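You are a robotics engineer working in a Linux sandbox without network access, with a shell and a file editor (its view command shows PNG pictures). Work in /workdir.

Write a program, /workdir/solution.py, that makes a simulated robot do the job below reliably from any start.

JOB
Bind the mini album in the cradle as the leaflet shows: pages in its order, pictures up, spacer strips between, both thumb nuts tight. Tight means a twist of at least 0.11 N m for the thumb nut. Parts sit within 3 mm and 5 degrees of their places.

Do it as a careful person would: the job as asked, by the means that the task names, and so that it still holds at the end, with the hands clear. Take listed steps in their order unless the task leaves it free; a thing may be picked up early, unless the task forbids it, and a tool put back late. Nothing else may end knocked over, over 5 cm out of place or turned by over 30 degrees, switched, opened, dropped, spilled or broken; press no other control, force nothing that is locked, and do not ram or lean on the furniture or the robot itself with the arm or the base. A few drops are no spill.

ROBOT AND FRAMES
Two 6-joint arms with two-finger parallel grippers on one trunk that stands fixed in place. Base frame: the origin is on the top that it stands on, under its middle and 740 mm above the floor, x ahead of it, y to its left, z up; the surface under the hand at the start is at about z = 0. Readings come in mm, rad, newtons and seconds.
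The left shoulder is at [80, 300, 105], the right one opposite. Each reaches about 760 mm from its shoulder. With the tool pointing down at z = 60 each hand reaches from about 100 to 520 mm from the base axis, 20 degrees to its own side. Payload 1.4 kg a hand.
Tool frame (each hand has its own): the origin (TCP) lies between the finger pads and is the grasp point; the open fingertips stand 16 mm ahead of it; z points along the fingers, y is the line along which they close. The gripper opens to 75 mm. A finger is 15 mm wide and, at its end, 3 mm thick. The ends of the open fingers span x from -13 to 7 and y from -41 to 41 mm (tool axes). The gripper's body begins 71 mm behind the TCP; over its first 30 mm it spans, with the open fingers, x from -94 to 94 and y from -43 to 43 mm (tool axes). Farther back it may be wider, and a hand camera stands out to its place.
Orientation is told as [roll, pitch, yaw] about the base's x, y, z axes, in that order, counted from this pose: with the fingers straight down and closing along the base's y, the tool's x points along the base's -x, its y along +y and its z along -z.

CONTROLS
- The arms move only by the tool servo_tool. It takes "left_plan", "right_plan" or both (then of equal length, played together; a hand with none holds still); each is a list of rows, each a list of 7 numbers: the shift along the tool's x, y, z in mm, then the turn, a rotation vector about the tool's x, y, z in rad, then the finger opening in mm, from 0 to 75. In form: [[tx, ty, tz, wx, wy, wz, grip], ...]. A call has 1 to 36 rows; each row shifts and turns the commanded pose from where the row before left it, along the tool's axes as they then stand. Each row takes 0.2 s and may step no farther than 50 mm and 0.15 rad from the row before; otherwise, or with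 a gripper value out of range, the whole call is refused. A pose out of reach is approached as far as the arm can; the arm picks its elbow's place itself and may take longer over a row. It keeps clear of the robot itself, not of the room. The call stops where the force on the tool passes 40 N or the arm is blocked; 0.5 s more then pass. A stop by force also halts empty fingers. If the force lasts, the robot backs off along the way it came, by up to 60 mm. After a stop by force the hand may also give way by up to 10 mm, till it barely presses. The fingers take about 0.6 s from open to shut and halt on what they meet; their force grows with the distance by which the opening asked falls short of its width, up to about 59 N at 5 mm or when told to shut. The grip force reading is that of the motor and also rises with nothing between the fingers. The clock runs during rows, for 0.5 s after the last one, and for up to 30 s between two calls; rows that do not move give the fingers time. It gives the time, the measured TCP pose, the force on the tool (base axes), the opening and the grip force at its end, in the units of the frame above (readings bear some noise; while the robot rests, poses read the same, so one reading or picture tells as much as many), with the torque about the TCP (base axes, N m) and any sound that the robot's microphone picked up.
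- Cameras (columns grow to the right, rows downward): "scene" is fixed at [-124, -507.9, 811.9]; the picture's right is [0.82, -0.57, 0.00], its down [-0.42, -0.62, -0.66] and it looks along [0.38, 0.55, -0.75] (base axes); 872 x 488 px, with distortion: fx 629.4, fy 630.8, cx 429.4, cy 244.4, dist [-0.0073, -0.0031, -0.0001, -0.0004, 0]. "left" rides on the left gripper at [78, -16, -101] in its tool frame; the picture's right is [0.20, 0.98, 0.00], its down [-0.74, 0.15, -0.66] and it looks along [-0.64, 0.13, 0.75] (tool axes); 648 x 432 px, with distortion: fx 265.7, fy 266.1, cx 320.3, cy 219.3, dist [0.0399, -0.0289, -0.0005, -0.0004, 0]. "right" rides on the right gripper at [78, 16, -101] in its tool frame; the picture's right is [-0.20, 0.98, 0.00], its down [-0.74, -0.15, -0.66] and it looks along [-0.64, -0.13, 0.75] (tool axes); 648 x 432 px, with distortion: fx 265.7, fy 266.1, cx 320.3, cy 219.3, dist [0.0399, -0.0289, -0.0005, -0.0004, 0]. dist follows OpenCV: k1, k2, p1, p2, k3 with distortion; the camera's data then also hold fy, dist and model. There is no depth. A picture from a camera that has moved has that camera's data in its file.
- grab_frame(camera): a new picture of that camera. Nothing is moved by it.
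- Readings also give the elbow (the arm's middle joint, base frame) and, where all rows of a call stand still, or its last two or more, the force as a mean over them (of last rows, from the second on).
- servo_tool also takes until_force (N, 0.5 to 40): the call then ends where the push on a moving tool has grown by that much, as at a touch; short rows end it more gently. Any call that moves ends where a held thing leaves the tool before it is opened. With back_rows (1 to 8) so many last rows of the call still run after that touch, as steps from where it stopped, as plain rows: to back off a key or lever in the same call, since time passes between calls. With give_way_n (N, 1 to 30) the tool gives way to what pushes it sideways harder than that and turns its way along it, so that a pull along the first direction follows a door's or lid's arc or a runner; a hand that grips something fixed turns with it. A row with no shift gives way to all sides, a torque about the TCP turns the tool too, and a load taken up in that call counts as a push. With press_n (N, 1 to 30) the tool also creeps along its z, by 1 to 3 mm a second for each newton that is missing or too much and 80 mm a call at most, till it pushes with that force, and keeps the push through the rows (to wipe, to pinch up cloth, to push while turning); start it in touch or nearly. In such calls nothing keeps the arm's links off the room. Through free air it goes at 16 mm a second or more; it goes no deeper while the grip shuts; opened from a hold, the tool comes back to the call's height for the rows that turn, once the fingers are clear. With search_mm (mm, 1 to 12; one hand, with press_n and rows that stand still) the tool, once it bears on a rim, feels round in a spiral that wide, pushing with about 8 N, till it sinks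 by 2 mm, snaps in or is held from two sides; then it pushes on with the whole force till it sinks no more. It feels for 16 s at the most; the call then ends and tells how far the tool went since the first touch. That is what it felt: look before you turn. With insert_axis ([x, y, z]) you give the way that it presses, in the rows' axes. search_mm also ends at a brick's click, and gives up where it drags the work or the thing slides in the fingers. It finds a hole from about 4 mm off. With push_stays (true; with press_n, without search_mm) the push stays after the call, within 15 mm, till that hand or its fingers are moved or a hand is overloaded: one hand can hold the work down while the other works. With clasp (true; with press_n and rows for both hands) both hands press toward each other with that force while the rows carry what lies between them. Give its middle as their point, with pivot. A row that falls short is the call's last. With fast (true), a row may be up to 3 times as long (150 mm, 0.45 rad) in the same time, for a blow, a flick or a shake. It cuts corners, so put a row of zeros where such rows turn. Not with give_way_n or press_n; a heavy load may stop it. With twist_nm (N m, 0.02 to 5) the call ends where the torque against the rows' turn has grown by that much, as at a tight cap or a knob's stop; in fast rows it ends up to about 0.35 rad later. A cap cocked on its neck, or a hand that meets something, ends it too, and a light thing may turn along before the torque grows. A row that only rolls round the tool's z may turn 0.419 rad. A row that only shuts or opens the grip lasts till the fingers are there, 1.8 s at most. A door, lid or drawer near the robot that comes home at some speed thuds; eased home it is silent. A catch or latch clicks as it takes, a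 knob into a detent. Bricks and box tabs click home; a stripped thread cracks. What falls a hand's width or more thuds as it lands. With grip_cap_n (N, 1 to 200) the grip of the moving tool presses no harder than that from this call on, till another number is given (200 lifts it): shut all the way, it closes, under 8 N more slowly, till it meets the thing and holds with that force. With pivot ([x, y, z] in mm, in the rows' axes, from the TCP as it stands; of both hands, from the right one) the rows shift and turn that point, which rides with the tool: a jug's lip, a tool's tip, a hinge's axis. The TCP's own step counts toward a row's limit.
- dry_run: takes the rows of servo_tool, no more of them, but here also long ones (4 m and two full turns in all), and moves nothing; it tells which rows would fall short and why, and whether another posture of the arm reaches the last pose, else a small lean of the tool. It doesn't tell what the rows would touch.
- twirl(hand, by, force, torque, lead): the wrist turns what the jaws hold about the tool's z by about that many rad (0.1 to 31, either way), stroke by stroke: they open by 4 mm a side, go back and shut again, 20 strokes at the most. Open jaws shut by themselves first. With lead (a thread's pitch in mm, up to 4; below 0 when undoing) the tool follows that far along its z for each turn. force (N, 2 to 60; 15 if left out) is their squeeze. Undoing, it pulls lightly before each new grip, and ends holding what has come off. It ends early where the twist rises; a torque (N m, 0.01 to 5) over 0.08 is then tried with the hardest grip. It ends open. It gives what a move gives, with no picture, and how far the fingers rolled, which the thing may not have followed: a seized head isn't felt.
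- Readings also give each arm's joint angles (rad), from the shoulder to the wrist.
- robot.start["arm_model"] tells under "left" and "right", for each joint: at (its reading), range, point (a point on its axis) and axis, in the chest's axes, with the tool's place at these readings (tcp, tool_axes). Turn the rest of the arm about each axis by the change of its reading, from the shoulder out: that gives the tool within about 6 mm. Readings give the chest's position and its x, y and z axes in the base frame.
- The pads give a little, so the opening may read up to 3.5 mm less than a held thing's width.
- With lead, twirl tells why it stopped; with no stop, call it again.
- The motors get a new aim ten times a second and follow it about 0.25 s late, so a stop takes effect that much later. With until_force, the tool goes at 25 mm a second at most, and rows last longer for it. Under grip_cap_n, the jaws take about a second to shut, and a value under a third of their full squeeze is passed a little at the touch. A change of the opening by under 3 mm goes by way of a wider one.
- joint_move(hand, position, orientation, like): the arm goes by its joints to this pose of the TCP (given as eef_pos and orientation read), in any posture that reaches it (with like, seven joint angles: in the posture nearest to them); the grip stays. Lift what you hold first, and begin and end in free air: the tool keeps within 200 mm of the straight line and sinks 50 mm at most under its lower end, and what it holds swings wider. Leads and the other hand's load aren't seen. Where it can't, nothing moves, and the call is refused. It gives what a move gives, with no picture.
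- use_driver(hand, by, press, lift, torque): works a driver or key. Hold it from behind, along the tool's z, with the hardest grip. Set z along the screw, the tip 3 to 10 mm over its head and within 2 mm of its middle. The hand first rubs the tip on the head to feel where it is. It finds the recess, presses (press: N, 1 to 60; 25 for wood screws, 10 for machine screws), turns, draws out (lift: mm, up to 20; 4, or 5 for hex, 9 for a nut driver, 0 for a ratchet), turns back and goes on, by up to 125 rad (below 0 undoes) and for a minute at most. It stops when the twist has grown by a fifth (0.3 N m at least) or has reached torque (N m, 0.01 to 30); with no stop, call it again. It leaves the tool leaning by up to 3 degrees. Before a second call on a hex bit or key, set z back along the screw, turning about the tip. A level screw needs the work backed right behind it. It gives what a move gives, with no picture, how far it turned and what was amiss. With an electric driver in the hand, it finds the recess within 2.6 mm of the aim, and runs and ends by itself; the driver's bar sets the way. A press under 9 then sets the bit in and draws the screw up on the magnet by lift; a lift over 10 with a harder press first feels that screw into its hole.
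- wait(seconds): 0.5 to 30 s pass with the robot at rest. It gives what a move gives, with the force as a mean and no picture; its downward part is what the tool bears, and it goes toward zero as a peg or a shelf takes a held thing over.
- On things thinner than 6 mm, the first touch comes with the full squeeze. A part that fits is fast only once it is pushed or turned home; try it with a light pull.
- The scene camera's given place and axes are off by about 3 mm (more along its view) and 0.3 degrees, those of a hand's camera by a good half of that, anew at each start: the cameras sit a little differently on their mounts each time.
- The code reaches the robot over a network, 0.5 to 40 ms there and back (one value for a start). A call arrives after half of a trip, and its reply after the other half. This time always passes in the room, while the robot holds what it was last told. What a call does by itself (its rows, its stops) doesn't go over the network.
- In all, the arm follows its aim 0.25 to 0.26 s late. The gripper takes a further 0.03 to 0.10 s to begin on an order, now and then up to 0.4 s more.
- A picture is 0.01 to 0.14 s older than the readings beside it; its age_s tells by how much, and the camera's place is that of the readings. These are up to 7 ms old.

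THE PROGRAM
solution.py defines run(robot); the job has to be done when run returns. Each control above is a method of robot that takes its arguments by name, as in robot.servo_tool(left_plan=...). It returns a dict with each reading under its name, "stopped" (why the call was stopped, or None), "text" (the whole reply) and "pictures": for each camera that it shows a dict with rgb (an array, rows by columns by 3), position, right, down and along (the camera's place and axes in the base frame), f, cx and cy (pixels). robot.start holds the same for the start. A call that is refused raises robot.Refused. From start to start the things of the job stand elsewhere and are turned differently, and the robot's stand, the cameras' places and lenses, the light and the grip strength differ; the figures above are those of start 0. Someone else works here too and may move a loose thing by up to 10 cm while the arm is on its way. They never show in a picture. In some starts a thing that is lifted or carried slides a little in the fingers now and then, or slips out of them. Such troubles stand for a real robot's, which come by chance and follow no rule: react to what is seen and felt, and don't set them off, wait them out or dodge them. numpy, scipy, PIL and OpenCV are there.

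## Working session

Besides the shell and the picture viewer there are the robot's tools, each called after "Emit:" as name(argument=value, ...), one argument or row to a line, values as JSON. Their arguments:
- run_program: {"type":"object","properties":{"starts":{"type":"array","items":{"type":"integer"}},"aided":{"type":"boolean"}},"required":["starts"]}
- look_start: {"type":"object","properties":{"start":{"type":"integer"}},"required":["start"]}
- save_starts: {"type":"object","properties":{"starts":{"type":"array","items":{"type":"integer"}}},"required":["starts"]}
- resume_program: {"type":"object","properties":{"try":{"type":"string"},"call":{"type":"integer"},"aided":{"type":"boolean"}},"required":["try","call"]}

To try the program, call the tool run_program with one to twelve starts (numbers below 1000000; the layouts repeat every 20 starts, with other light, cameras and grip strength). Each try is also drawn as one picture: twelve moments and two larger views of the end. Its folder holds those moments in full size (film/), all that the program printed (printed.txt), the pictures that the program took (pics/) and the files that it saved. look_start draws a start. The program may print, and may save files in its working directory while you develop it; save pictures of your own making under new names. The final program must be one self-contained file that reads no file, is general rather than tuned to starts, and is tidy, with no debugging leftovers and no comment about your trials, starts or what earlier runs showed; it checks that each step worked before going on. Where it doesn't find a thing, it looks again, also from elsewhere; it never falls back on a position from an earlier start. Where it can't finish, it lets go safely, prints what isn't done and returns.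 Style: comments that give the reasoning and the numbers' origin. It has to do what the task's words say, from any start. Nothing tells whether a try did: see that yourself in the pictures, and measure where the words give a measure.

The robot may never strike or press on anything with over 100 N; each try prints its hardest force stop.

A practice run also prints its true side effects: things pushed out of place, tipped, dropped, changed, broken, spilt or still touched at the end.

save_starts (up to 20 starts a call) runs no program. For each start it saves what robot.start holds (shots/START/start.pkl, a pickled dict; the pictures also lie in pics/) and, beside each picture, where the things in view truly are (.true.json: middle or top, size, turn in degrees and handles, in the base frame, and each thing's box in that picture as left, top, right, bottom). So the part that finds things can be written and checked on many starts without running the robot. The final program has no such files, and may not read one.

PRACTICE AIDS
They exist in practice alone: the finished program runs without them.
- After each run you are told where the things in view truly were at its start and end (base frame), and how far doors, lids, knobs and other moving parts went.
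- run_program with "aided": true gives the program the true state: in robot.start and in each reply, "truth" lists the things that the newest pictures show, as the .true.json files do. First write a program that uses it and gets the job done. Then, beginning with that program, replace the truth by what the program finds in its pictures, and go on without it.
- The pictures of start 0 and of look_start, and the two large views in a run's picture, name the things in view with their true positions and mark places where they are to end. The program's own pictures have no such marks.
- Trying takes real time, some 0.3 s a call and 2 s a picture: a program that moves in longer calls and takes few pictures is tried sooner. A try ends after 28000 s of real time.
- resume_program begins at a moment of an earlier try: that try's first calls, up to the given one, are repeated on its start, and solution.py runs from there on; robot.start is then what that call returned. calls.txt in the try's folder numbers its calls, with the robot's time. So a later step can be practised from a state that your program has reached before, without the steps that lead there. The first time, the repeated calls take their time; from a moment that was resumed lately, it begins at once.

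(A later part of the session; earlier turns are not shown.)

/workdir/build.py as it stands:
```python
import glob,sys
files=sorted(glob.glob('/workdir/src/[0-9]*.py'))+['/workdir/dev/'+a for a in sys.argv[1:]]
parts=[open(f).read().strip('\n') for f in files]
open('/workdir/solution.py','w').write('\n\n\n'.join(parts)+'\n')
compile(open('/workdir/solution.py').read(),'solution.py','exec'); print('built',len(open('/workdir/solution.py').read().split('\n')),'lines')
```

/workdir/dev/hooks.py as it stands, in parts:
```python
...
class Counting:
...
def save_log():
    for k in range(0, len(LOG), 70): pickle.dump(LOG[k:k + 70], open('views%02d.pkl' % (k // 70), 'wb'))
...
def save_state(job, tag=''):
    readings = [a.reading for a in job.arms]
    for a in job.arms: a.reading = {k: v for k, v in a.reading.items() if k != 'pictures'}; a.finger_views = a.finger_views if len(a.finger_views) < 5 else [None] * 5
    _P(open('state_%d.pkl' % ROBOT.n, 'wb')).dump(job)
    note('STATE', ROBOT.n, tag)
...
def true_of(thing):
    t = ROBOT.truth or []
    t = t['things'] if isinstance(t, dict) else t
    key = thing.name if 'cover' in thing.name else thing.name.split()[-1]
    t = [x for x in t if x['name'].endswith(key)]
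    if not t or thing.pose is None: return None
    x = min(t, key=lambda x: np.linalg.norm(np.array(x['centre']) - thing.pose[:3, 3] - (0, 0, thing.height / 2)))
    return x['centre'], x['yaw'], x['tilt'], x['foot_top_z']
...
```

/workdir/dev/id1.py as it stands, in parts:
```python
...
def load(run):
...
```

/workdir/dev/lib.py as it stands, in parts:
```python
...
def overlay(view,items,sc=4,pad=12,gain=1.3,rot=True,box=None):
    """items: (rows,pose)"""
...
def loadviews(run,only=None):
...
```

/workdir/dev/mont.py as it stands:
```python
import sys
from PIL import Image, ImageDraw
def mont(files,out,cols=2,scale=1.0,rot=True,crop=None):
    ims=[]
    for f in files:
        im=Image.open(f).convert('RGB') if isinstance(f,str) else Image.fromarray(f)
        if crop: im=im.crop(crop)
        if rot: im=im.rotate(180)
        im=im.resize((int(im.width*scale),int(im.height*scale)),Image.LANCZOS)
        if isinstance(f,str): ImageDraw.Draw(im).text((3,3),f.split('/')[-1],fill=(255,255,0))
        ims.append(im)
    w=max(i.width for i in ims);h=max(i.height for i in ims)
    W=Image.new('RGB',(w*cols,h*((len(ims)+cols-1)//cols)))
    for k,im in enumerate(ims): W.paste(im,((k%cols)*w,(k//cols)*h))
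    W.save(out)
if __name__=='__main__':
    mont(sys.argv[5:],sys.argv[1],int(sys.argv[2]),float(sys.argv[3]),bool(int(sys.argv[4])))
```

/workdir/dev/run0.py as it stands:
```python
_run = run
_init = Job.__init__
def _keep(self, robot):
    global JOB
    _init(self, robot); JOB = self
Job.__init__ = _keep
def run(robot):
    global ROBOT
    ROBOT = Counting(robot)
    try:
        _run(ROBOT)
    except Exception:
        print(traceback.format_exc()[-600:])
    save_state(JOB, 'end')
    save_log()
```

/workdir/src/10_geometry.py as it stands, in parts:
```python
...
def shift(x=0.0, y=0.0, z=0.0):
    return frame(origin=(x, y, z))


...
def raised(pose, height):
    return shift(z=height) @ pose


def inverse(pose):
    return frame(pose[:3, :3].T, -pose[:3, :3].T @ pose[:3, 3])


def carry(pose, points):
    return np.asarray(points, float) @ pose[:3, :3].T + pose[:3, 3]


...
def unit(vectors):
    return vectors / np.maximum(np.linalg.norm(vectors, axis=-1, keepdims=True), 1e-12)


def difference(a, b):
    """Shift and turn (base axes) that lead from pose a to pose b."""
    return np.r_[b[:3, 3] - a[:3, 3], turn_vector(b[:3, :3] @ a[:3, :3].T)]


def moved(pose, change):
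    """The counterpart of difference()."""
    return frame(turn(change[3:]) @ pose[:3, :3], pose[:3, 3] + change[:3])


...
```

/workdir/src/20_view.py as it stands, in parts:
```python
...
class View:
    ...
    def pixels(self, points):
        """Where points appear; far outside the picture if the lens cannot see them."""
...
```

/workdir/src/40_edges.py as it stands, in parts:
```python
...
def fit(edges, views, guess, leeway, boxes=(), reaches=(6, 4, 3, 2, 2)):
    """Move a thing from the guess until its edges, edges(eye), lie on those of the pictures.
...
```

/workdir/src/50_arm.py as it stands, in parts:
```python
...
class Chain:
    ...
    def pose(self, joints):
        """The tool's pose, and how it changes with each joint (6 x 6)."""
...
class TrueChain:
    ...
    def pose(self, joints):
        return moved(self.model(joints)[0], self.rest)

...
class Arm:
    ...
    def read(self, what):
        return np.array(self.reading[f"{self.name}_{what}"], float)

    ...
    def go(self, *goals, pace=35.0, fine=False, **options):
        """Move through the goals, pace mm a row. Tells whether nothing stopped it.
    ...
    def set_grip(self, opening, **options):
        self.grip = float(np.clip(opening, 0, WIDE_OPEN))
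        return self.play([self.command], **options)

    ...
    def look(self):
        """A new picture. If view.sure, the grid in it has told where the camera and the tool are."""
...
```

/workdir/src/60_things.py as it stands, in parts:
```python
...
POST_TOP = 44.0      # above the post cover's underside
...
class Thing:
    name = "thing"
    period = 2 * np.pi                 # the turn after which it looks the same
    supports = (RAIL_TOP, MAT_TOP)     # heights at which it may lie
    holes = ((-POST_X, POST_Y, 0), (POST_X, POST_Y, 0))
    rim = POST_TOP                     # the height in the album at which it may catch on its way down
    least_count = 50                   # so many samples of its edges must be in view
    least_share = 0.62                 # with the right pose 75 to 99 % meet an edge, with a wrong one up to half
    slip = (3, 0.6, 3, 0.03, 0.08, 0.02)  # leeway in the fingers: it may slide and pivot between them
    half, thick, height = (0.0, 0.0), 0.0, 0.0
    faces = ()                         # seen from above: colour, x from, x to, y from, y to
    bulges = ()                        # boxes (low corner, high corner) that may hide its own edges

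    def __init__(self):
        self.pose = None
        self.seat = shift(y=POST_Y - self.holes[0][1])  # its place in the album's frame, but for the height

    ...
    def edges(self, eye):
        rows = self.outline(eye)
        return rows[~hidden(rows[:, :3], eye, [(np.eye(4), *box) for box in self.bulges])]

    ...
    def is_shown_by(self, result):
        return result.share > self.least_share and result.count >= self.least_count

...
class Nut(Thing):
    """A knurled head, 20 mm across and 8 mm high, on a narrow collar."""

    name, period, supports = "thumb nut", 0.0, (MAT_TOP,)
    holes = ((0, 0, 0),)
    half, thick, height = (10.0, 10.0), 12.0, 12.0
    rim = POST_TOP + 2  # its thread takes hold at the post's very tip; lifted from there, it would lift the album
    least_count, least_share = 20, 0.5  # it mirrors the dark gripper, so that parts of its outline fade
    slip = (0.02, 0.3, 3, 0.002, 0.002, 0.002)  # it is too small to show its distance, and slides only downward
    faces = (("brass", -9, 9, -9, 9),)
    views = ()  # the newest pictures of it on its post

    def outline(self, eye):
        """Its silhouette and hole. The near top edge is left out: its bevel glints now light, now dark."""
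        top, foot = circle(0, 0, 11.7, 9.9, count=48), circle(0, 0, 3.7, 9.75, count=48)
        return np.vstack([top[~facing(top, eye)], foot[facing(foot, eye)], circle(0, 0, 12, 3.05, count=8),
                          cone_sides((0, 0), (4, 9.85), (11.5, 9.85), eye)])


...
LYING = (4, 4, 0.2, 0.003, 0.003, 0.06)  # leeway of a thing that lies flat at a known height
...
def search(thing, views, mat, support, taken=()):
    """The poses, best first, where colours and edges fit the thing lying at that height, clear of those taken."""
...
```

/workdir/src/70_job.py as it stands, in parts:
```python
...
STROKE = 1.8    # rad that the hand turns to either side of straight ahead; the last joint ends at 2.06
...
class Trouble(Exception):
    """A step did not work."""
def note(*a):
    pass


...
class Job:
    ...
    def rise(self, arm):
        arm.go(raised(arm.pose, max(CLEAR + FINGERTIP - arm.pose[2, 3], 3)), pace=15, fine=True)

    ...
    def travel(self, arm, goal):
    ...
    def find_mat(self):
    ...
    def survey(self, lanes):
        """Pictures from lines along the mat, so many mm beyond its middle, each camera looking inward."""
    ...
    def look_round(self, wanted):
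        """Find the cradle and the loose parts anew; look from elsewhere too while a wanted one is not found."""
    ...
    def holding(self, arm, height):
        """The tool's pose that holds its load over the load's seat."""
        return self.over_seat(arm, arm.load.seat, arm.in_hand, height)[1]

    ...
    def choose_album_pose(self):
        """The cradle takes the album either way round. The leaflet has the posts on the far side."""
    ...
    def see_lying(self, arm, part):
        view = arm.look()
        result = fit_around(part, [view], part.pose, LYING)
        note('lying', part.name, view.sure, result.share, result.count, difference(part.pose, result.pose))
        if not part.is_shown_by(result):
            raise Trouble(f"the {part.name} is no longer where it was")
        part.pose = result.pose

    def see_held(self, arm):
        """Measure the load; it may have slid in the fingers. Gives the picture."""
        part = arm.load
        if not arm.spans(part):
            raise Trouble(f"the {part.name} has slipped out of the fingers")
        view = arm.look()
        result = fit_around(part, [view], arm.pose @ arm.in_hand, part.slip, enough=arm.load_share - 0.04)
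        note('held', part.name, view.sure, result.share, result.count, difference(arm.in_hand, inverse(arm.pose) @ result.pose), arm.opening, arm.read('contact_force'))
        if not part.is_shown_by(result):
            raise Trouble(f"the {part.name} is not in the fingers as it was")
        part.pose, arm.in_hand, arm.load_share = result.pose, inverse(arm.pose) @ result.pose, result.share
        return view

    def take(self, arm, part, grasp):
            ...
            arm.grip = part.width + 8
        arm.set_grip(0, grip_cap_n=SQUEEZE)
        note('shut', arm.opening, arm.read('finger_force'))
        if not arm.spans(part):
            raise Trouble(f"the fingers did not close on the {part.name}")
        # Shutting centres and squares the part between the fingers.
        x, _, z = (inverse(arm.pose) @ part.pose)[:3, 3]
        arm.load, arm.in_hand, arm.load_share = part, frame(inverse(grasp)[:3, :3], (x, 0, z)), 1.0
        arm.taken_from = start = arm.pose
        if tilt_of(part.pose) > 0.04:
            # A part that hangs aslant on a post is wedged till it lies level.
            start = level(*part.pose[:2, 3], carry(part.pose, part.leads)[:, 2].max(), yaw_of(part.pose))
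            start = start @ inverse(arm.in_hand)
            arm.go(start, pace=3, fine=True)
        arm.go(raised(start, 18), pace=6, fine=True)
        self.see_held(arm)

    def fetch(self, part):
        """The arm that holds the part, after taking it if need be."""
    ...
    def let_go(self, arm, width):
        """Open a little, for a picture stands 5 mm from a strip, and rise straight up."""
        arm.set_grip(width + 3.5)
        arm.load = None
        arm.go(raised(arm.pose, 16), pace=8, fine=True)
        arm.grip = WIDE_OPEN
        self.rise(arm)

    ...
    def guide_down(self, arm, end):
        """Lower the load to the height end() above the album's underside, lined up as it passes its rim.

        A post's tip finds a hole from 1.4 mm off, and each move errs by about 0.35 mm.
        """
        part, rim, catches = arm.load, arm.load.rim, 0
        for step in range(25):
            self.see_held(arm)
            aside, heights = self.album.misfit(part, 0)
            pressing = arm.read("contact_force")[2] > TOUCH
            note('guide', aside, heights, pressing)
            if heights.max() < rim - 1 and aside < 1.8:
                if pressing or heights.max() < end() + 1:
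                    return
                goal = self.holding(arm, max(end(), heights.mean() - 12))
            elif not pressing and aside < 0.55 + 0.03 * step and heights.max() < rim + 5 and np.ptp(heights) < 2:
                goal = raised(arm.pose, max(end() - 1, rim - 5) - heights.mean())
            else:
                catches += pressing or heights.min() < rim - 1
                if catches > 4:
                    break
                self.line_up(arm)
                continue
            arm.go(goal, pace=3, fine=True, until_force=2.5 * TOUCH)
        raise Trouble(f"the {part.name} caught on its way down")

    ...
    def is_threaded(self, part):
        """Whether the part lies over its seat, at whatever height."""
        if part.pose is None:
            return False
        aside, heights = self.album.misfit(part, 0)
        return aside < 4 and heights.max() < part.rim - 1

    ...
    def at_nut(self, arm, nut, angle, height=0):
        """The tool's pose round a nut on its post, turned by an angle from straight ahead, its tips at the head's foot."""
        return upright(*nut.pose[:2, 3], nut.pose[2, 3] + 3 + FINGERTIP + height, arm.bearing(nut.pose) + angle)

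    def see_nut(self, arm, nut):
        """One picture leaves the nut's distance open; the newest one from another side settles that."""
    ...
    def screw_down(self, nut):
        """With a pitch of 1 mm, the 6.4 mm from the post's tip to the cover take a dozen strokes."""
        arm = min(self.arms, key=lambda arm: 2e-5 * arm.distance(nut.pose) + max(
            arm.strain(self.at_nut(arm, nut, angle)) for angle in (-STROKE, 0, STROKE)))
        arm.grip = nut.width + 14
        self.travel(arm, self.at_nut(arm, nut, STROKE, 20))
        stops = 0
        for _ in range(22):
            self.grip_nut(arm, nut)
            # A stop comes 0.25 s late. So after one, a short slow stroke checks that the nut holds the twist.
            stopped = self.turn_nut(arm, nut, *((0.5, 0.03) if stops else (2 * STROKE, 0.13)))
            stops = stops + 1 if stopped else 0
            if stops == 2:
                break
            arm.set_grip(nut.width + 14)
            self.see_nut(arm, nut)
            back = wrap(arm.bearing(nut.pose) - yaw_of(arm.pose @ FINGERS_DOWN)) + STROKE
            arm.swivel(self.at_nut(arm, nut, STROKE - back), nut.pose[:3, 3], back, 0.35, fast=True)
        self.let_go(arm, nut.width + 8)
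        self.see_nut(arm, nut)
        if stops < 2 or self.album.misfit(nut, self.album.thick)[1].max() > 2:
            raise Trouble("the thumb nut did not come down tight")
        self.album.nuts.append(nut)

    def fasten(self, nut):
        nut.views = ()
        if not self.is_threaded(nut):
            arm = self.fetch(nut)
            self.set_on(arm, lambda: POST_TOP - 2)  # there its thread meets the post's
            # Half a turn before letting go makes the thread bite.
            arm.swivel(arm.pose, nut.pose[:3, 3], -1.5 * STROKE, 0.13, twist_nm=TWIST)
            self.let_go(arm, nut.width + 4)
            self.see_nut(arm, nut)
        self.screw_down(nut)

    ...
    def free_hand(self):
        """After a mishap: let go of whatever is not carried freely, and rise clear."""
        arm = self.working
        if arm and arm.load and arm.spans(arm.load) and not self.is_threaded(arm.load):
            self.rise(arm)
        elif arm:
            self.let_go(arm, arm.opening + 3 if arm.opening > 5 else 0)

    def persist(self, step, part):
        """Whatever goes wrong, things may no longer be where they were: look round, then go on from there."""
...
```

```bash
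cd /workdir/runs; for r in 033_start20 033_start37; do n=$(grep -n "STATE.*thumb nut" $r/notes.txt | sed -n 2p | cut -d: -f1); tail -n +$((n-3)) $r/notes.txt | cut -c1-175 | grep -v found | head -42; echo; done
```

```text
#195 c472 582s nut True 2 0.88 132 [34.22 17.96 35.96] [34.29 16.9 79.27]
#195 c472 582s true ([248.0, -15.0, 74.0], 46.0, 0, [68.0, 80.0])
#195 c472 582s TRUE ([248.0, -15.0, 74.0], 46.0, 0, [68.0, 80.0]) [248.33 -14.2 67.62]
#195 c472 582s STATE 472 thumb nut
#195 c474 587s PLAN thumb nut left 0.01 [-1. 0. 0.]
#196 c476 590s lying thumb nut True 0.89 66 [-0.12 -0.15 0.01 -0. 0. 0. ]
#197 c478 593s lying thumb nut True 0.92 66 [ 0.04 0.11 -0. 0. -0. 0. ]
#197 c478 593s grasp error [-0.57 -1.43 -3.98]
#198 c480 594s lying thumb nut True 0.88 57 [ 0.07 -0.36 0.01 0. -0. 0. ]
#198 c480 594s grasp error [-0.3 0.45 1.3 ]
#199 c482 595s lying thumb nut True 0.93 56 [-0.01 0.06 0. 0. -0. 0. ]
#199 c482 595s grasp error [0.11 0.14 1.46]
#200 c484 596s lying thumb nut True 0.88 57 [-0.01 -0.12 0.01 0. -0. -0. ]
#200 c484 596s grasp error [ 0.24 -0.12 1.25]
#200 c485 598s shut 18.70 26.5
#201 c487 599s held thumb nut True 0.86 29 [-0. -0.02 -2.76 -0. 0. 0. ] 18.70 [ 0.5 -2. -2.8]
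#202 c489 602s held thumb nut True 0.86 29 [-0. 0. -0.24 0. 0. -0. ] 18.70 [ 3.2 -4.7 0.7]
#202 c489 602s album True 0.80 148 0.93 86 [-0.64 1.22 -0. 0.01 -0. -0.7 ] [-0.62 -0.3 ]
#203 c491 604s held thumb nut True 0.90 29 [-0. -0.03 0.11 -0. 0. -0. ] 18.70 [ 0.3 -0.5 2.2]
#203 c491 604s guide 0.24 [54.76] False
#204 c493 605s held thumb nut True 0.89 28 [-0. -0.04 0.02 -0. 0. -0. ] 18.70 [-0.8 -0.3 1.2]
#204 c493 605s guide 0.83 [47.98] False
#205 c495 607s held thumb nut True 0.82 28 [-0. -0.03 0.01 -0. 0. -0. ] 18.70 [ 1.7 -0.4 0.1]
#205 c495 607s guide 0.91 [47.4] False
#206 c497 609s held thumb nut True 0.86 28 [-0. -0.03 0.02 -0. 0. -0. ] 18.70 [0.3 0.4 2.6]
#206 c497 609s guide 0.69 [50.29] False
#207 c499 611s held thumb nut True 0.86 28 [-0. -0.03 0. -0. 0. -0. ] 18.70 [ 1.6 -2.7 1.7]
#207 c499 611s guide 0.22 [47.42] False
#208 c501 612s held thumb nut True 0.86 28 [-0. -0. -0.07 0. 0. -0. ] 18.70 [ 3.1 -2.5 12.7]
#208 c501 612s guide 0.10 [45.68] True
#209 c503 614s held thumb nut True 0.79 28 [-0. -0. -0.05 0. 0. -0. ] 18.70 [ 1.4 -0.1 1.8]
#209 c503 614s guide 0.69 [47.58] False
#210 c505 616s held thumb nut True 0.89 28 [-0. -0.02 0.07 -0. 0. -0. ] 18.70 [ 2.4 -2.4 9. ]
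#210 c505 616s guide 1.82 [43.87] True
#211 c507 618s held thumb nut True 0.89 28 [-0. -0.01 -0.02 0. 0. -0. ] 18.70 [ 3.2 -3.9 8.2]
#211 c507 618s guide 0.54 [49.39] True
#212 c509 620s held thumb nut True 0.82 28 [-0. -0.02 -0.08 -0. 0. -0. ] 18.70 [ 0.7 -3.2 4.9]
#212 c509 620s guide 2.52 [48.75] False
#213 c511 622s held thumb nut True 0.79 28 [ 0. -0.01 -0.06 -0. -0. 0. ] 18.70 [ 3.2 -3.8 8.6]
#213 c511 622s guide 1.38 [48.67] True
#214 c513 623s held thumb nut True 0.79 28 [ 0. -0.01 -0.04 -0. -0. 0. ] 18.70 [ 4.4 -4.5 8.1]
#214 c513 623s guide 2.07 [48.76] True

#181 c445 555s nut True 2 0.86 132 [-35.14 18.32 35.57] [-35.47 19.36 79.28]
#181 c445 555s true ([249.0, 54.0, 74.0], -95.0, 0, [68.0, 80.0])
#181 c445 555s TRUE ([249.0, 54.0, 74.0], -95.0, 0, [68.0, 80.0]) [249.3 55.11 67.24]
#181 c445 555s STATE 445 thumb nut
#181 c447 558s PLAN thumb nut right 0.02 [-1. 0. 0.]
#182 c449 562s lying thumb nut True 0.98 66 [-0.06 -0.1 0. -0. 0. -0. ]
#183 c451 564s lying thumb nut True 0.95 66 [-0.06 0.09 0. 0. -0. -0. ]
#183 c451 564s grasp error [ 0. 1.73 -0.86]
#184 c453 565s lying thumb nut True 0.87 63 [-0.06 -0.02 0. -0. 0. 0. ]
#184 c453 565s grasp error [-1.13 0.02 -0.77]
#184 c454 566s shut 19.00 27.0
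#185 c456 568s held thumb nut True 0.93 29 [-0. 0.05 -4.61 0. 0. 0. ] 19.00 [-6.3 -5.2 -1.7]
#186 c458 571s held thumb nut True 0.86 29 [-0. 0.03 -0.27 0. 0. 0. ] 19.00 [1.5 6.7 1. ]
#186 c458 571s album True 0.83 146 0.81 72 [-0.65 0.04 0. -0. 0. -0.73] [0.3 0.13]
#187 c460 573s held thumb nut True 1.00 29 [-0. 0.07 0.01 0. 0. 0. ] 19.00 [0.1 0.5 1.5]
#187 c460 573s guide 0.71 [55.56] False
#188 c462 574s held thumb nut True 0.93 29 [-0. 0.07 -0.14 0. 0. 0. ] 19.00 [-0.5 -0.1 1.1]
#188 c462 574s guide 0.72 [48.8] False
#189 c464 576s held thumb nut True 0.93 29 [-0. 0.03 -0.03 0. 0. -0. ] 19.00 [2.9 6.2 0.6]
#189 c464 576s guide 1.47 [45.79] False
#190 c466 578s held thumb nut True 0.86 29 [-0. 0.02 -0.03 0. 0. 0. ] 19.00 [2. 3.5 1.8]
#190 c466 578s guide 1.42 [48.34] False
#191 c468 580s held thumb nut True 0.83 29 [-0. 0.02 0.13 0. 0. 0. ] 19.00 [0.7 0.8 0.2]
#191 c468 580s guide 1.10 [48.54] False
#192 c470 582s held thumb nut True 0.87 30 [-0. 0.02 -0.04 0. 0. 0. ] 19.00 [ 0.5 -0.1 0.2]
#192 c470 582s guide 0.53 [49.47] False
#193 c472 584s held thumb nut True 0.80 30 [-0. 0. -0.12 0. 0. 0. ] 19.00 [-0.8 -0.9 9.1]
#193 c472 584s guide 0.45 [45.76] True
#194 c474 586s held thumb nut True 0.80 30 [-0. 0.01 0.08 0. 0. 0. ] 19.00 [0.2 2.5 0.3]
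#194 c474 586s guide 0.52 [46.81] False
#195 c476 587s held thumb nut True 0.76 29 [-0. -0.01 -0.03 -0. 0. -0. ] 19.00 [ 1.9 5. 10.7]
#195 c476 587s guide 0.56 [45.7] True
#196 c478 589s held thumb nut True 0.80 30 [-0. -0. 0.01 0. 0. 0. ] 19.00 [ 1.9 4.2 -0.5]
#196 c478 589s guide 1.04 [47.71] False
#197 c480 591s held thumb nut True 0.79 29 [-0. -0. -0. 0. 0. 0.] 19.00 [ 0.4 1.5 -0.1]
#197 c480 591s guide 1.12 [48.38] False
#198 c482 593s held thumb nut True 0.83 30 [-0. -0. 0.04 0. 0. 0. ] 19.00 [ 3.7 6.9 -0.8]
#198 c482 593s guide 0.84 [47.65] False
#199 c484 595s held thumb nut True 0.83 30 [-0. 0.02 0. 0. 0. 0. ] 19.00 [ 1. 5.8 10.2]
#199 c484 595s guide 0.54 [45.68] True
#200 c486 597s held thumb nut True 0.83 30 [-0. -0.01 -0.11 -0. 0. 0. ] 19.00 [-0.8 1.1 0.3]
#200 c486 597s guide 0.57 [48.43] False
```

```bash
cd /workdir/runs; r=033_start35; n=$(grep -n "STATE.*thumb nut" $r/notes.txt | sed -n 1p | cut -d: -f1); tail -n +$n $r/notes.txt | cut -c1-175 | grep -v found | head -24; echo; grep -B5 -A6 TROUBLE 033_start36/notes.txt | cut -c1-175
```

```text
#152 c357 399s STATE 357 thumb nut
#152 c359 403s PLAN thumb nut left 0.01 [-1. 0. 0.]
#153 c361 406s lying thumb nut True 0.95 66 [-0.35 0.35 -0.01 -0. 0. 0. ]
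#154 c363 408s lying thumb nut True 0.92 66 [ 0.18 -0. -0. -0. 0. -0. ]
#154 c363 408s grasp error [ 0.63 -0.09 -5.93]
#155 c365 410s lying thumb nut True 0.86 58 [-0.06 0.04 -0. 0. -0. 0. ]
#155 c365 410s grasp error [ 0.76 -0.63 0.86]
#155 c366 411s shut 18.70 27.9
#156 c368 413s held thumb nut True 0.93 28 [-0. 0.04 -0.14 0. 0. 0. ] 18.70 [-3.3 2.5 -2.8]
#157 c370 416s held thumb nut True 0.68 28 [-0. 0.05 -0.04 0. 0. 0. ] 18.70 [ 4.1 -4.8 2.1]
#157 c370 416s album True 0.95 107 0.95 20 [ 0.05 -0.24 0. -0. 0. 0.22] [ 0.09 -0.05]
#158 c372 417s held thumb nut True 0.68 28 [ 0. 0.02 0.11 0. -0. 0. ] 18.70 [ 2.1 -1.8 1. ]
#158 c372 417s guide 1.95 [54.58] False
#159 c374 419s held thumb nut True 0.46 28 [ 0. 0.04 0.24 0. -0. -0. ] 18.70 [0.2 0.6 1.2]
#159 c374 419s TROUBLE the thumb nut is not in the fingers as it was
#165 c389 441s cradle 0.72 363 [-0.06 -0.12 -0.22 -0.01 -0.07 -0.41]
#166 c391 444s held thumb nut True 0.75 28 [-0. 0.05 1.47 0. 0. 0. ] 18.70 [ 4.1 -3.5 1.8]
#166 c391 444s album True 0.93 110 0.85 20 [ 0.02 0.08 0. -0. 0. -0.02] [0.19 0.04]
#167 c393 446s held thumb nut True 0.57 28 [ 0. 0.02 0.07 0. -0. -0. ] 18.70 [-0.9 0.5 1. ]
#167 c393 446s guide 0.52 [55.02] False
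#168 c395 447s held thumb nut True 0.46 28 [ 0. 0.05 0.09 0. -0. 0. ] 18.70 [ 0.5 0.1 -0.1]
#168 c395 447s TROUBLE the thumb nut is not in the fingers as it was
#174 c410 470s cradle 0.72 362 [ 0.04 -0.12 -0.24 -0.02 -0.08 -0.38]
#175 c412 474s held thumb nut True 0.82 28 [ 0. -0.03 -0.73 -0. -0. -0. ] 18.70 [ 3.9 -2.8 1.6]

#174 c401 437s TRUE ([231.0, 20.0, 65.0], -90.0, 2, [63.0, 68.0]) [230.27 21.44 63.72]
#174 c401 437s STATE 401 thumb nut
#174 c403 441s PLAN thumb nut left 0.01 [-1. 0. 0.]
#175 c405 444s lying thumb nut True 0.92 66 [ 2.3 -3.07 0.01 -0. 0. 0. ]
#176 c407 446s lying thumb nut True 0.47 53 [-8. 0.22 -0. 0. -0. -0. ]
#176 c407 446s TROUBLE the thumb nut is no longer where it was
#182 c424 470s cradle 0.75 314 [-0.78 0.47 -0.11 0.02 -0.02 0.42]
#182 c424 470s found [('thumb nut', [396.0, -65.0, 8.0]), ('thumb nut', [360.0, 56.0, 8.0])]
#182 c426 474s PLAN thumb nut right 0.02 [-1. 0. 0.]
#183 c428 478s lying thumb nut True 0.97 66 [ 0.11 -0.11 -0. -0. 0. 0. ]
#184 c430 480s lying thumb nut True 0.95 66 [-0.11 0.15 -0. -0. 0. 0. ]
#184 c430 480s grasp error [-0.49 0.26 -7.96]
```

```bash
cd /workdir/dev; cat > t7.py <<'E'
import glob,pickle,sys,numpy as np
np.set_printoptions(precision=1,suppress=True,linewidth=200)
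for d in sorted(sum([glob.glob(f'/workdir/runs/{a}*') for a in sys.argv[1:]],[])):
    L=sum((pickle.load(open(f,'rb')) for f in sorted(glob.glob(f'{d}/views*.pkl'))),[])
    for k,v in enumerate(L):
        if v['where']=='see_held<take' and v['load']=='thumb nut' and k+2<len(L) and L[k+2]['in_hand'] is not None:
            p=L[k-1]; tool=p['tool']
            def nut(v,near): return min((np.array(t['centre'])-(0,0,6) for t in v['truth'] if t['name']=='thumb nut'),key=lambda c:np.linalg.norm(c-near))
            # offset between my frame and the true one, from the nut at rest
            est0=tool@v['in_hand']; off=nut(p,est0[:3,3])-est0[:3,3]; off[2]=0
            out=[]
            for j in (k,k+1,k+2):
                w=L[j]; est=w['tool']@L[j+1]['in_hand']; t=nut(w,est[:3,3])
                out.append(w['tool'][:3,:3].T@(t-off-est[:3,3]))
            print(d[-11:],k,v['h'][0],'before',v['in_hand'][:3,3],'after',L[k+1]['in_hand'][:3,3],'true-est (tool axes)',*out, [t['tilt'] for t in L[k]['truth'] if t['name']=='thumb nut'])
E
python t7.py 032 033
```

```text
032_start20 134 r before [ 0.   0.  17.5] after [ 0.  -0.  16.9] true-est (tool axes) [-0.7  0.8  0.2] [-0.4 -0.2  0. ] [-0.   0.4  0.3] [0, 0]
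032_start22 147 r before [-0.3  0.  16.7] after [-0.3 -0.  16.8] true-est (tool axes) [-0.5 -0.6 -0.2] [ 0.5 -0.2 -0.4] [ 0.   0.1 -0.9] [0, 0]
032_start24 164 l before [-0.4  0.  17.2] after [-0.4  0.  16.5] true-est (tool axes) [-0.8 -0.2  0.3] [-0.  -0.5  0.5] [-0.8 -0.5  0.1] [0, 0]
032_start24 194 l before [ 0.1  0.  16.8] after [ 0.1  0.  15. ] true-est (tool axes) [-0.7 -0.1  1. ] [-0.7 -1.1  0.9] [-0.6 -0.   1.5] [0, 0]
032_start29 167 r before [ 1.4  0.  18.2] after [ 1.4 -0.1 17.7] true-est (tool axes) [ 0.8  0.7 -0.6] [ 0.3  1.2 -0.4] [-0.1  0.9 -0.8] [0, 0]
032_start29 198 l before [ 1.2  0.  19.3] after [ 1.2 -0.1 16.6] true-est (tool axes) [-0.7  1.6  1. ] [-1.8  0.7  1.7] [-1.9  1.4  1.4] [0, 0]
032_start30 160 r before [ 0.6  0.  17.3] after [ 0.6  0.1 16.9] true-est (tool axes) [1.  0.3 0.1] [-0.9  0.5 -0.2] [-0.2  0.8 -0. ] [0, 0]
032_start30 189 l before [ 0.1  0.  16.9] after [ 0.1 -0.  16.5] true-est (tool axes) [-0.5 -0.1 -0.1] [-0.4  0.9 -0.1] [ 0.2  0.3 -0.1] [0, 0]
032_start31 143 l before [-0.1  0.  17.8] after [-0.1 -0.  18.4] true-est (tool axes) [-0.   0.4 -0.7] [ 0.4 -0.6  0. ] [-0.3  0.1 -0.5] [0, 0]
032_start31 170 l before [ 0.6  0.  17.2] after [ 0.6  0.  17.4] true-est (tool axes) [ 0.3 -0.1 -0.2] [ 0.1 -0.3 -0. ] [-0.2  0.2 -0. ] [1, 0]
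032_start32 161 l before [ 1.3  0.  18.4] after [ 1.3  0.  13.3] true-est (tool axes) [-0.  -1.1  2.7] [0.3 1.  3.1] [-0.3  0.6  2.7] [0, 1]
032_start32 207 l before [-0.9  0.  16.1] after [-0.9 -0.  16.2] true-est (tool axes) [-0.2  0.1 -0.1] [-0.5  0.5 -0.5] [-0.7  0.2 -0.1] [0, 0]
032_start33 143 l before [ 1.   0.  18.4] after [ 1.   0.  14.1] true-est (tool axes) [-0.8 -0.1  1.7] [-0.7  0.2  2.1] [-0.7  0.6  1.6] [0, 1]
032_start33 172 l before [ 1.2  0.  16.4] after [ 1.2 -0.  15.7] true-est (tool axes) [ 0.4 -0.   0.8] [0.5 1.3 0.7] [0.6 1.  0.4] [0, 0]
033_start20 154 r before [-0.4  0.  16.6] after [-0.4  0.  16.8] true-est (tool axes) [ 0.5  0.1 -0.9] [0.9 0.4 0.1] [ 0.7  0.4 -0.7] [0, 0]
033_start20 201 l before [ 0.9  0.  17.9] after [ 0.9 -0.  15.2] true-est (tool axes) [-1.1 -0.5  2.1] [-0.1 -0.4  2.4] [-0.1 -0.5  2.4] [0, 0]
033_start22 145 r before [-0.9  0.  16.9] after [-0.9 -0.  16.5] true-est (tool axes) [-0.5  0.5 -0. ] [ 0.3 -0.4 -0.1] [-0.5  0.  -0. ] [0, 0]
033_start22 193 r before [ 0.1  0.  17.4] after [ 0.1  0.  17.3] true-est (tool axes) [-0.7  0.2 -0.4] [ 0.4 -0.   0.1] [ 0.2 -0.3 -0.1] [0, 0]
033_start34 157 l before [ 0.9  0.  17.8] after [ 0.9  0.  17.4] true-est (tool axes) [0.1 0.5 0.4] [0.1 0.2 0.5] [-0.4 -0.3 -0.1] [0, 0]
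033_start34 206 l before [ 0.6  0.  17.3] after [ 0.6  0.  16.9] true-est (tool axes) [ 0.2  0.4 -0.2] [-0.7  0.6  0.9] [-1.   0.9  0.1] [0, 0]
033_start35 156 l before [-0.5  0.  16.5] after [-0.5  0.  16.4] true-est (tool axes) [0.4 0.5 0.1] [0.  0.5 0.3] [ 0.5  0.3 -0.3] [0, 0]
033_start36 186 r before [-0.1  0.  16.6] after [-0.1 -0.  16.2] true-est (tool axes) [-0.3 -0.4  0.7] [1.6 0.3 0.6] [ 0.6  0.7 -0.3] [0, 0]
033_start36 229 l before [-0.4  0.  18.2] after [-0.4  0.  18. ] true-est (tool axes) [-0.3  0.6 -0.6] [-1.2 -0.5  0.5] [-0.8  0.4 -0.2] [0, 0]
033_start37 144 l before [ 0.6  0.  16.9] after [ 0.6 -0.  15.9] true-est (tool axes) [-0.4 -0.5  1. ] [ 0.2 -0.5  0.8] [-0.4 -0.1  0.4] [0, 0]
033_start37 185 r before [ 2.5  0.  19.5] after [ 2.5  0.1 14.9] true-est (tool axes) [ 0.4 -0.8  2.8] [-0.8  1.2  2.2] [-0.7  1.   2.2] [0, 1]
033_start38 147 r before [ 0.6  0.  17.9] after [ 0.6 -0.  18.7] true-est (tool axes) [ 0.6  0.3 -0.8] [ 0.7  0.8 -0.7] [0.8 0.8 0.1] [0, 0]
033_start38 190 l before [ 0.2  0.  17.1] after [ 0.2  0.  16.8] true-est (tool axes) [ 0.1  0.9 -0.1] [-0.8  0.8 -0. ] [-0.8  0.7  0.5] [0, 0]
033_start39 174 l before [-0.3  0.  18.3] after [-0.3  0.  18.5] true-est (tool axes) [-0.4 -0.8 -0.9] [ 0.2 -0.4 -0.3] [ 0.2 -0.5 -0.7] [0, 0]
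033_start39 221 l before [-0.8  0.  17.3] after [-0.8 -0.  17. ] true-est (tool axes) [-0.5  0.7  0.1] [-0.2  1.1 -0.1] [-1.1  1.1 -0.1] [0, 0]
```

```bash
cd /workdir/dev; cat > t8.py <<'E'
from lib import *
V=loadviews('033_start35',{155,156,157,158,159,160,166,168})
nut=Nut(); ims=[[],[]]
for k in (156,157,158,159,168):
    v=V[k]; g=v.tool@v.in_hand
    r=fit(nut.edges,[v],g,nut.slip); print(k,r.share,r.count)
    c=v.pixels(carry(r.pose,(0,0,8))).astype(int); box=(c[0]-32,c[1]-32,c[0]+32,c[1]+32)
    rows=nut.edges(carry(inverse(r.pose),v.eye))
    ims[0].append(overlay(v,[(rows,r.pose)],sc=4,gain=1.6,box=box))
    ims[1].append(overlay(v,[(rows[:1],r.pose)],sc=4,gain=1.6,box=box))
cv2.imwrite('/workdir/pics/t8.png',np.vstack([np.hstack(i) for i in ims])[...,::-1])
E
python t8.py
```

```text
156 0.9285714285714286 28
157 0.6785714285714286 28
158 0.6071428571428571 28
159 0.42857142857142855 28
168 0.4642857142857143 28
```

View /workdir/pics/t8.png

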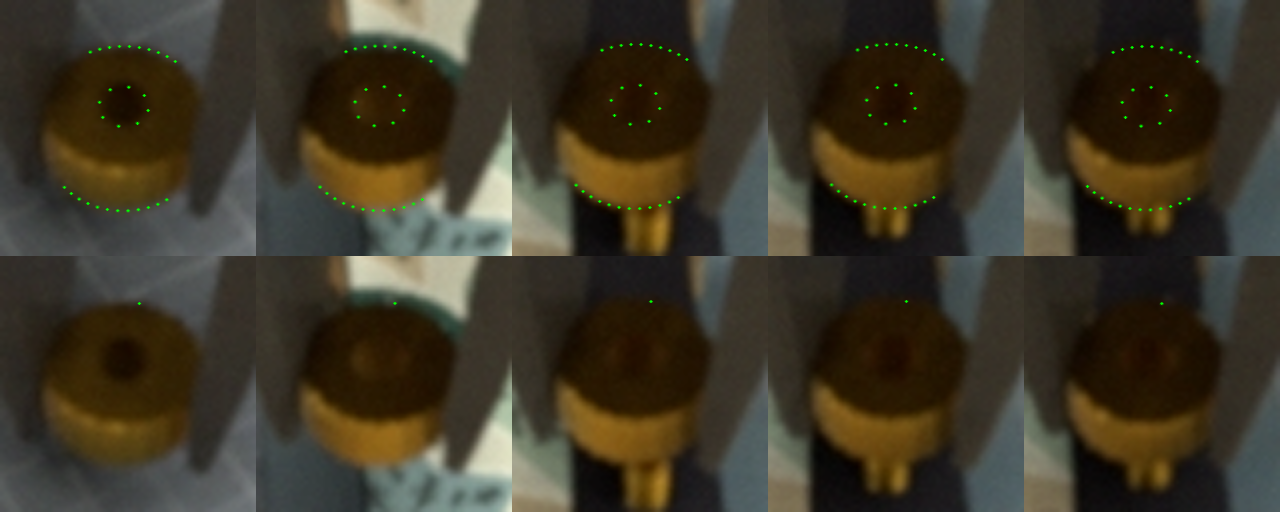

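```bash
cd /workdir; python - <<'E'
p='src/60_things.py'; s=open(p).read()
s=s.replace('''    least_count = 50 ''','''    play = 1.8                         # how far beside its place it may seem to be once it is past the rim
    least_count = 50 ''')
s=s.replace('''    slip = (3, 0.6''','''    least_held_share = 0.62
    slip = (3, 0.6''')
s=s.replace('''    rim = POST_TOP + 2  # its thread takes hold at the post's very tip; lifted from there, it would lift the album
    least_count, least_share = 20, 0.5  # it mirrors the dark gripper, so that parts of its outline fade
''','''    # Its thread takes hold at the first touch of the post's tip. Lifted from there it would lift the
    # album, so that it counts as being on with a wide margin.
    rim, play = POST_TOP + 3, 3.0
    # It mirrors the dark gripper, so that much of its outline fades against the dark spine.
    least_count, least_share, least_held_share = 20, 0.5, 0.25
''')
open(p,'w').write(s)
p='src/70_job.py'; s=open(p).read()
s=s.replace('''    def see_held(self, arm):''','''    def see_held(self, arm, leeway=None):''')
s=s.replace('''arm.pose @ arm.in_hand, part.slip, enough''','''arm.pose @ arm.in_hand, leeway or part.slip, enough''')
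s=s.replace('''        if not part.is_shown_by(result):
            raise Trouble(f"the {part.name} is not in the fingers as it was")''','''        if result.share < part.least_held_share or result.count < part.least_count:
            raise Trouble(f"the {part.name} is not in the fingers as it was")''')
s=s.replace('''        arm.taken_from = start = arm.pose
''','''        arm.taken_from = start = arm.pose
        if isinstance(part, Nut):  # while its height is still known, a picture shows where it sits along the pads
            self.see_held(arm, LYING)
''')
s=s.replace("if heights.max() < rim - 1 and aside < 1.8:","if heights.max() < rim - 1 and aside < part.play:")
open(p,'w').write(s)
E
python build.py hooks.py run0.py
cd runs; python - <<'E'
import glob,re,numpy as np
sh=[];hs=[]
for f in sorted(glob.glob('033*/notes.txt')):
    L=open(f).read().split('\n'); a=[]
    for k,l in enumerate(L):
        m=re.search(r' nut True (\d) (\S+) (\d+) \[(.*?)\]',l)
        if m and 'thumb' not in l:
            sh.append((int(m[1]),float(m[2])))
            if 'TRUE' in L[k+2]: a.append(m[4])
    print(f[:11],a, sum('turned' in l for l in L))
sh=np.array(sh)
for n in (1,2): print(n,np.percentile(sh[sh[:,0]==n,1],[0,1,5,50]))
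fz=[]
for f in sorted(glob.glob('03[23]*/notes.txt')):
    L=open(f).read().split('\n')
    for k,l in enumerate(L):
        m=re.search(r'guide (\S+) \[(.*?)\] (\w+)',l)
        if m and min(map(float,m[2].split()))>46.5: fz.append(float(re.findall(r'\[(.*?)\]',L[k-1])[-1].split()[2]))
print(len(fz),np.percentile(fz,[0,1,50,90,99,100]),sorted(fz)[-12:])
E
```

```text
built 1794 lines
033_start20 ['34.22 17.96 35.96'] 11
033_start22 ['34.57 17.52 35.26', '-35.82 18.3 35.22', '34.61 19.49 37.06'] 24
033_start34 ['-35.46 18.08 35.66', '34.71 18.73 35.8 ', '-34.61 18.38 36.83'] 25
033_start35 [] 0
033_start36 ['34.47 18.45 35.75', '-34.54 18.71 35.31', '36.11 19.56 36.72'] 25
033_start37 ['-35.14 18.32 35.57'] 11
033_start38 ['34.66 18.48 35.45', '-35.2 18.37 35.92', '35.86 19.57 36.96'] 24
033_start39 ['-35.01 17.91 35.08', '35.25 19.14 34.33', '-35.07 17.51 37.43'] 24
1 [0.88   0.8845 0.89   0.95  ]
2 [0.69   0.7521 0.8    0.88  ]
438 [-3.3   -1.2    1.7    2.5    3.263  8.6  ] [2.9, 2.9, 2.9, 3.0, 3.0, 3.1, 3.2, 3.3, 4.9, 8.1, 8.2, 8.6]
```

```bash
cd /workdir; python - <<'E'
p='src/70_job.py'; s=open(p).read()
s=s.replace('''        arm.grip = nut.width + 14
        self.travel(arm, self.at_nut(arm, nut, STROKE, 20))
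        stops = 0
''','''        arm.grip, nut.views, stops = nut.width + 14, (), 0
        self.travel(arm, self.at_nut(arm, nut, 0, 20))
        self.see_nut(arm, nut)
        self.travel(arm, self.at_nut(arm, nut, STROKE, 20))
''')
s=s.replace('''        nut.views = ()
        if not self.is_threaded(nut):''','''        if not self.is_threaded(nut):''')
s=s.replace('''            self.let_go(arm, nut.width + 4)
            self.see_nut(arm, nut)
''','''            self.let_go(arm, nut.width + 4)
''')
open(p,'w').write(s)
E
cat > dev/drop0.py <<'E'
def run(robot):
    global ROBOT
    ROBOT = Counting(robot)
    rng = np.random.default_rng(int(abs(robot.start['left_eef_pos'][0] * 1000 + robot.start['right_eef_pos'][2] * 77)))
    job = Job(ROBOT)
    try:
        job.find_mat(); job.look_round(job.parts); job.choose_album_pose()
        for part in (job.post_cover, job.strips[0]): job.persist(job.stack, part)
        for part in (job.strips[1], job.pages['green'], job.nuts[0], job.top_cover, job.nuts[1], job.pages['blue'], job.strips[2]):
            try:
                arm = job.fetch(part)
            except Trouble as t:
                note('skip', part.name, t); job.free_hand(); continue
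            job.rise(arm)
            a = arm.pose; b = shift(*job.album.pose[:2, 1] * -(35 + part.width / 2)) @ job.holding(arm, part.rim + 18)
            b = raised(b, max(0, a[2, 3] - b[2, 3])); d = difference(a, b); f = rng.uniform(0, 1.1)
            if f > 0.1: arm.go(moved(a, d * min(f, 1)), pace=25)
            if f > 1: arm.go(job.holding(arm, part.rim + 18), pace=20)
            arm.grip = part.width + 12
            arm.go(moved(arm.pose, np.r_[unit(d[:3]) * 40 * (f < 1), 0, 0, 0]), pace=20)
            arm.load = None; arm.set_grip(75); part.pose = arm.pose @ arm.in_hand
            arm.look(); note('DROP', part.name, f, true_of(part))
        save_state(job, 'dropped')
        job.survey((0,)); job.survey((-95, 85))
    except Exception:
        print(traceback.format_exc()[-600:])
    save_state(job, 'end')
    save_log()
E
python build.py hooks.py drop0.py
```

```text
built 1806 lines
```

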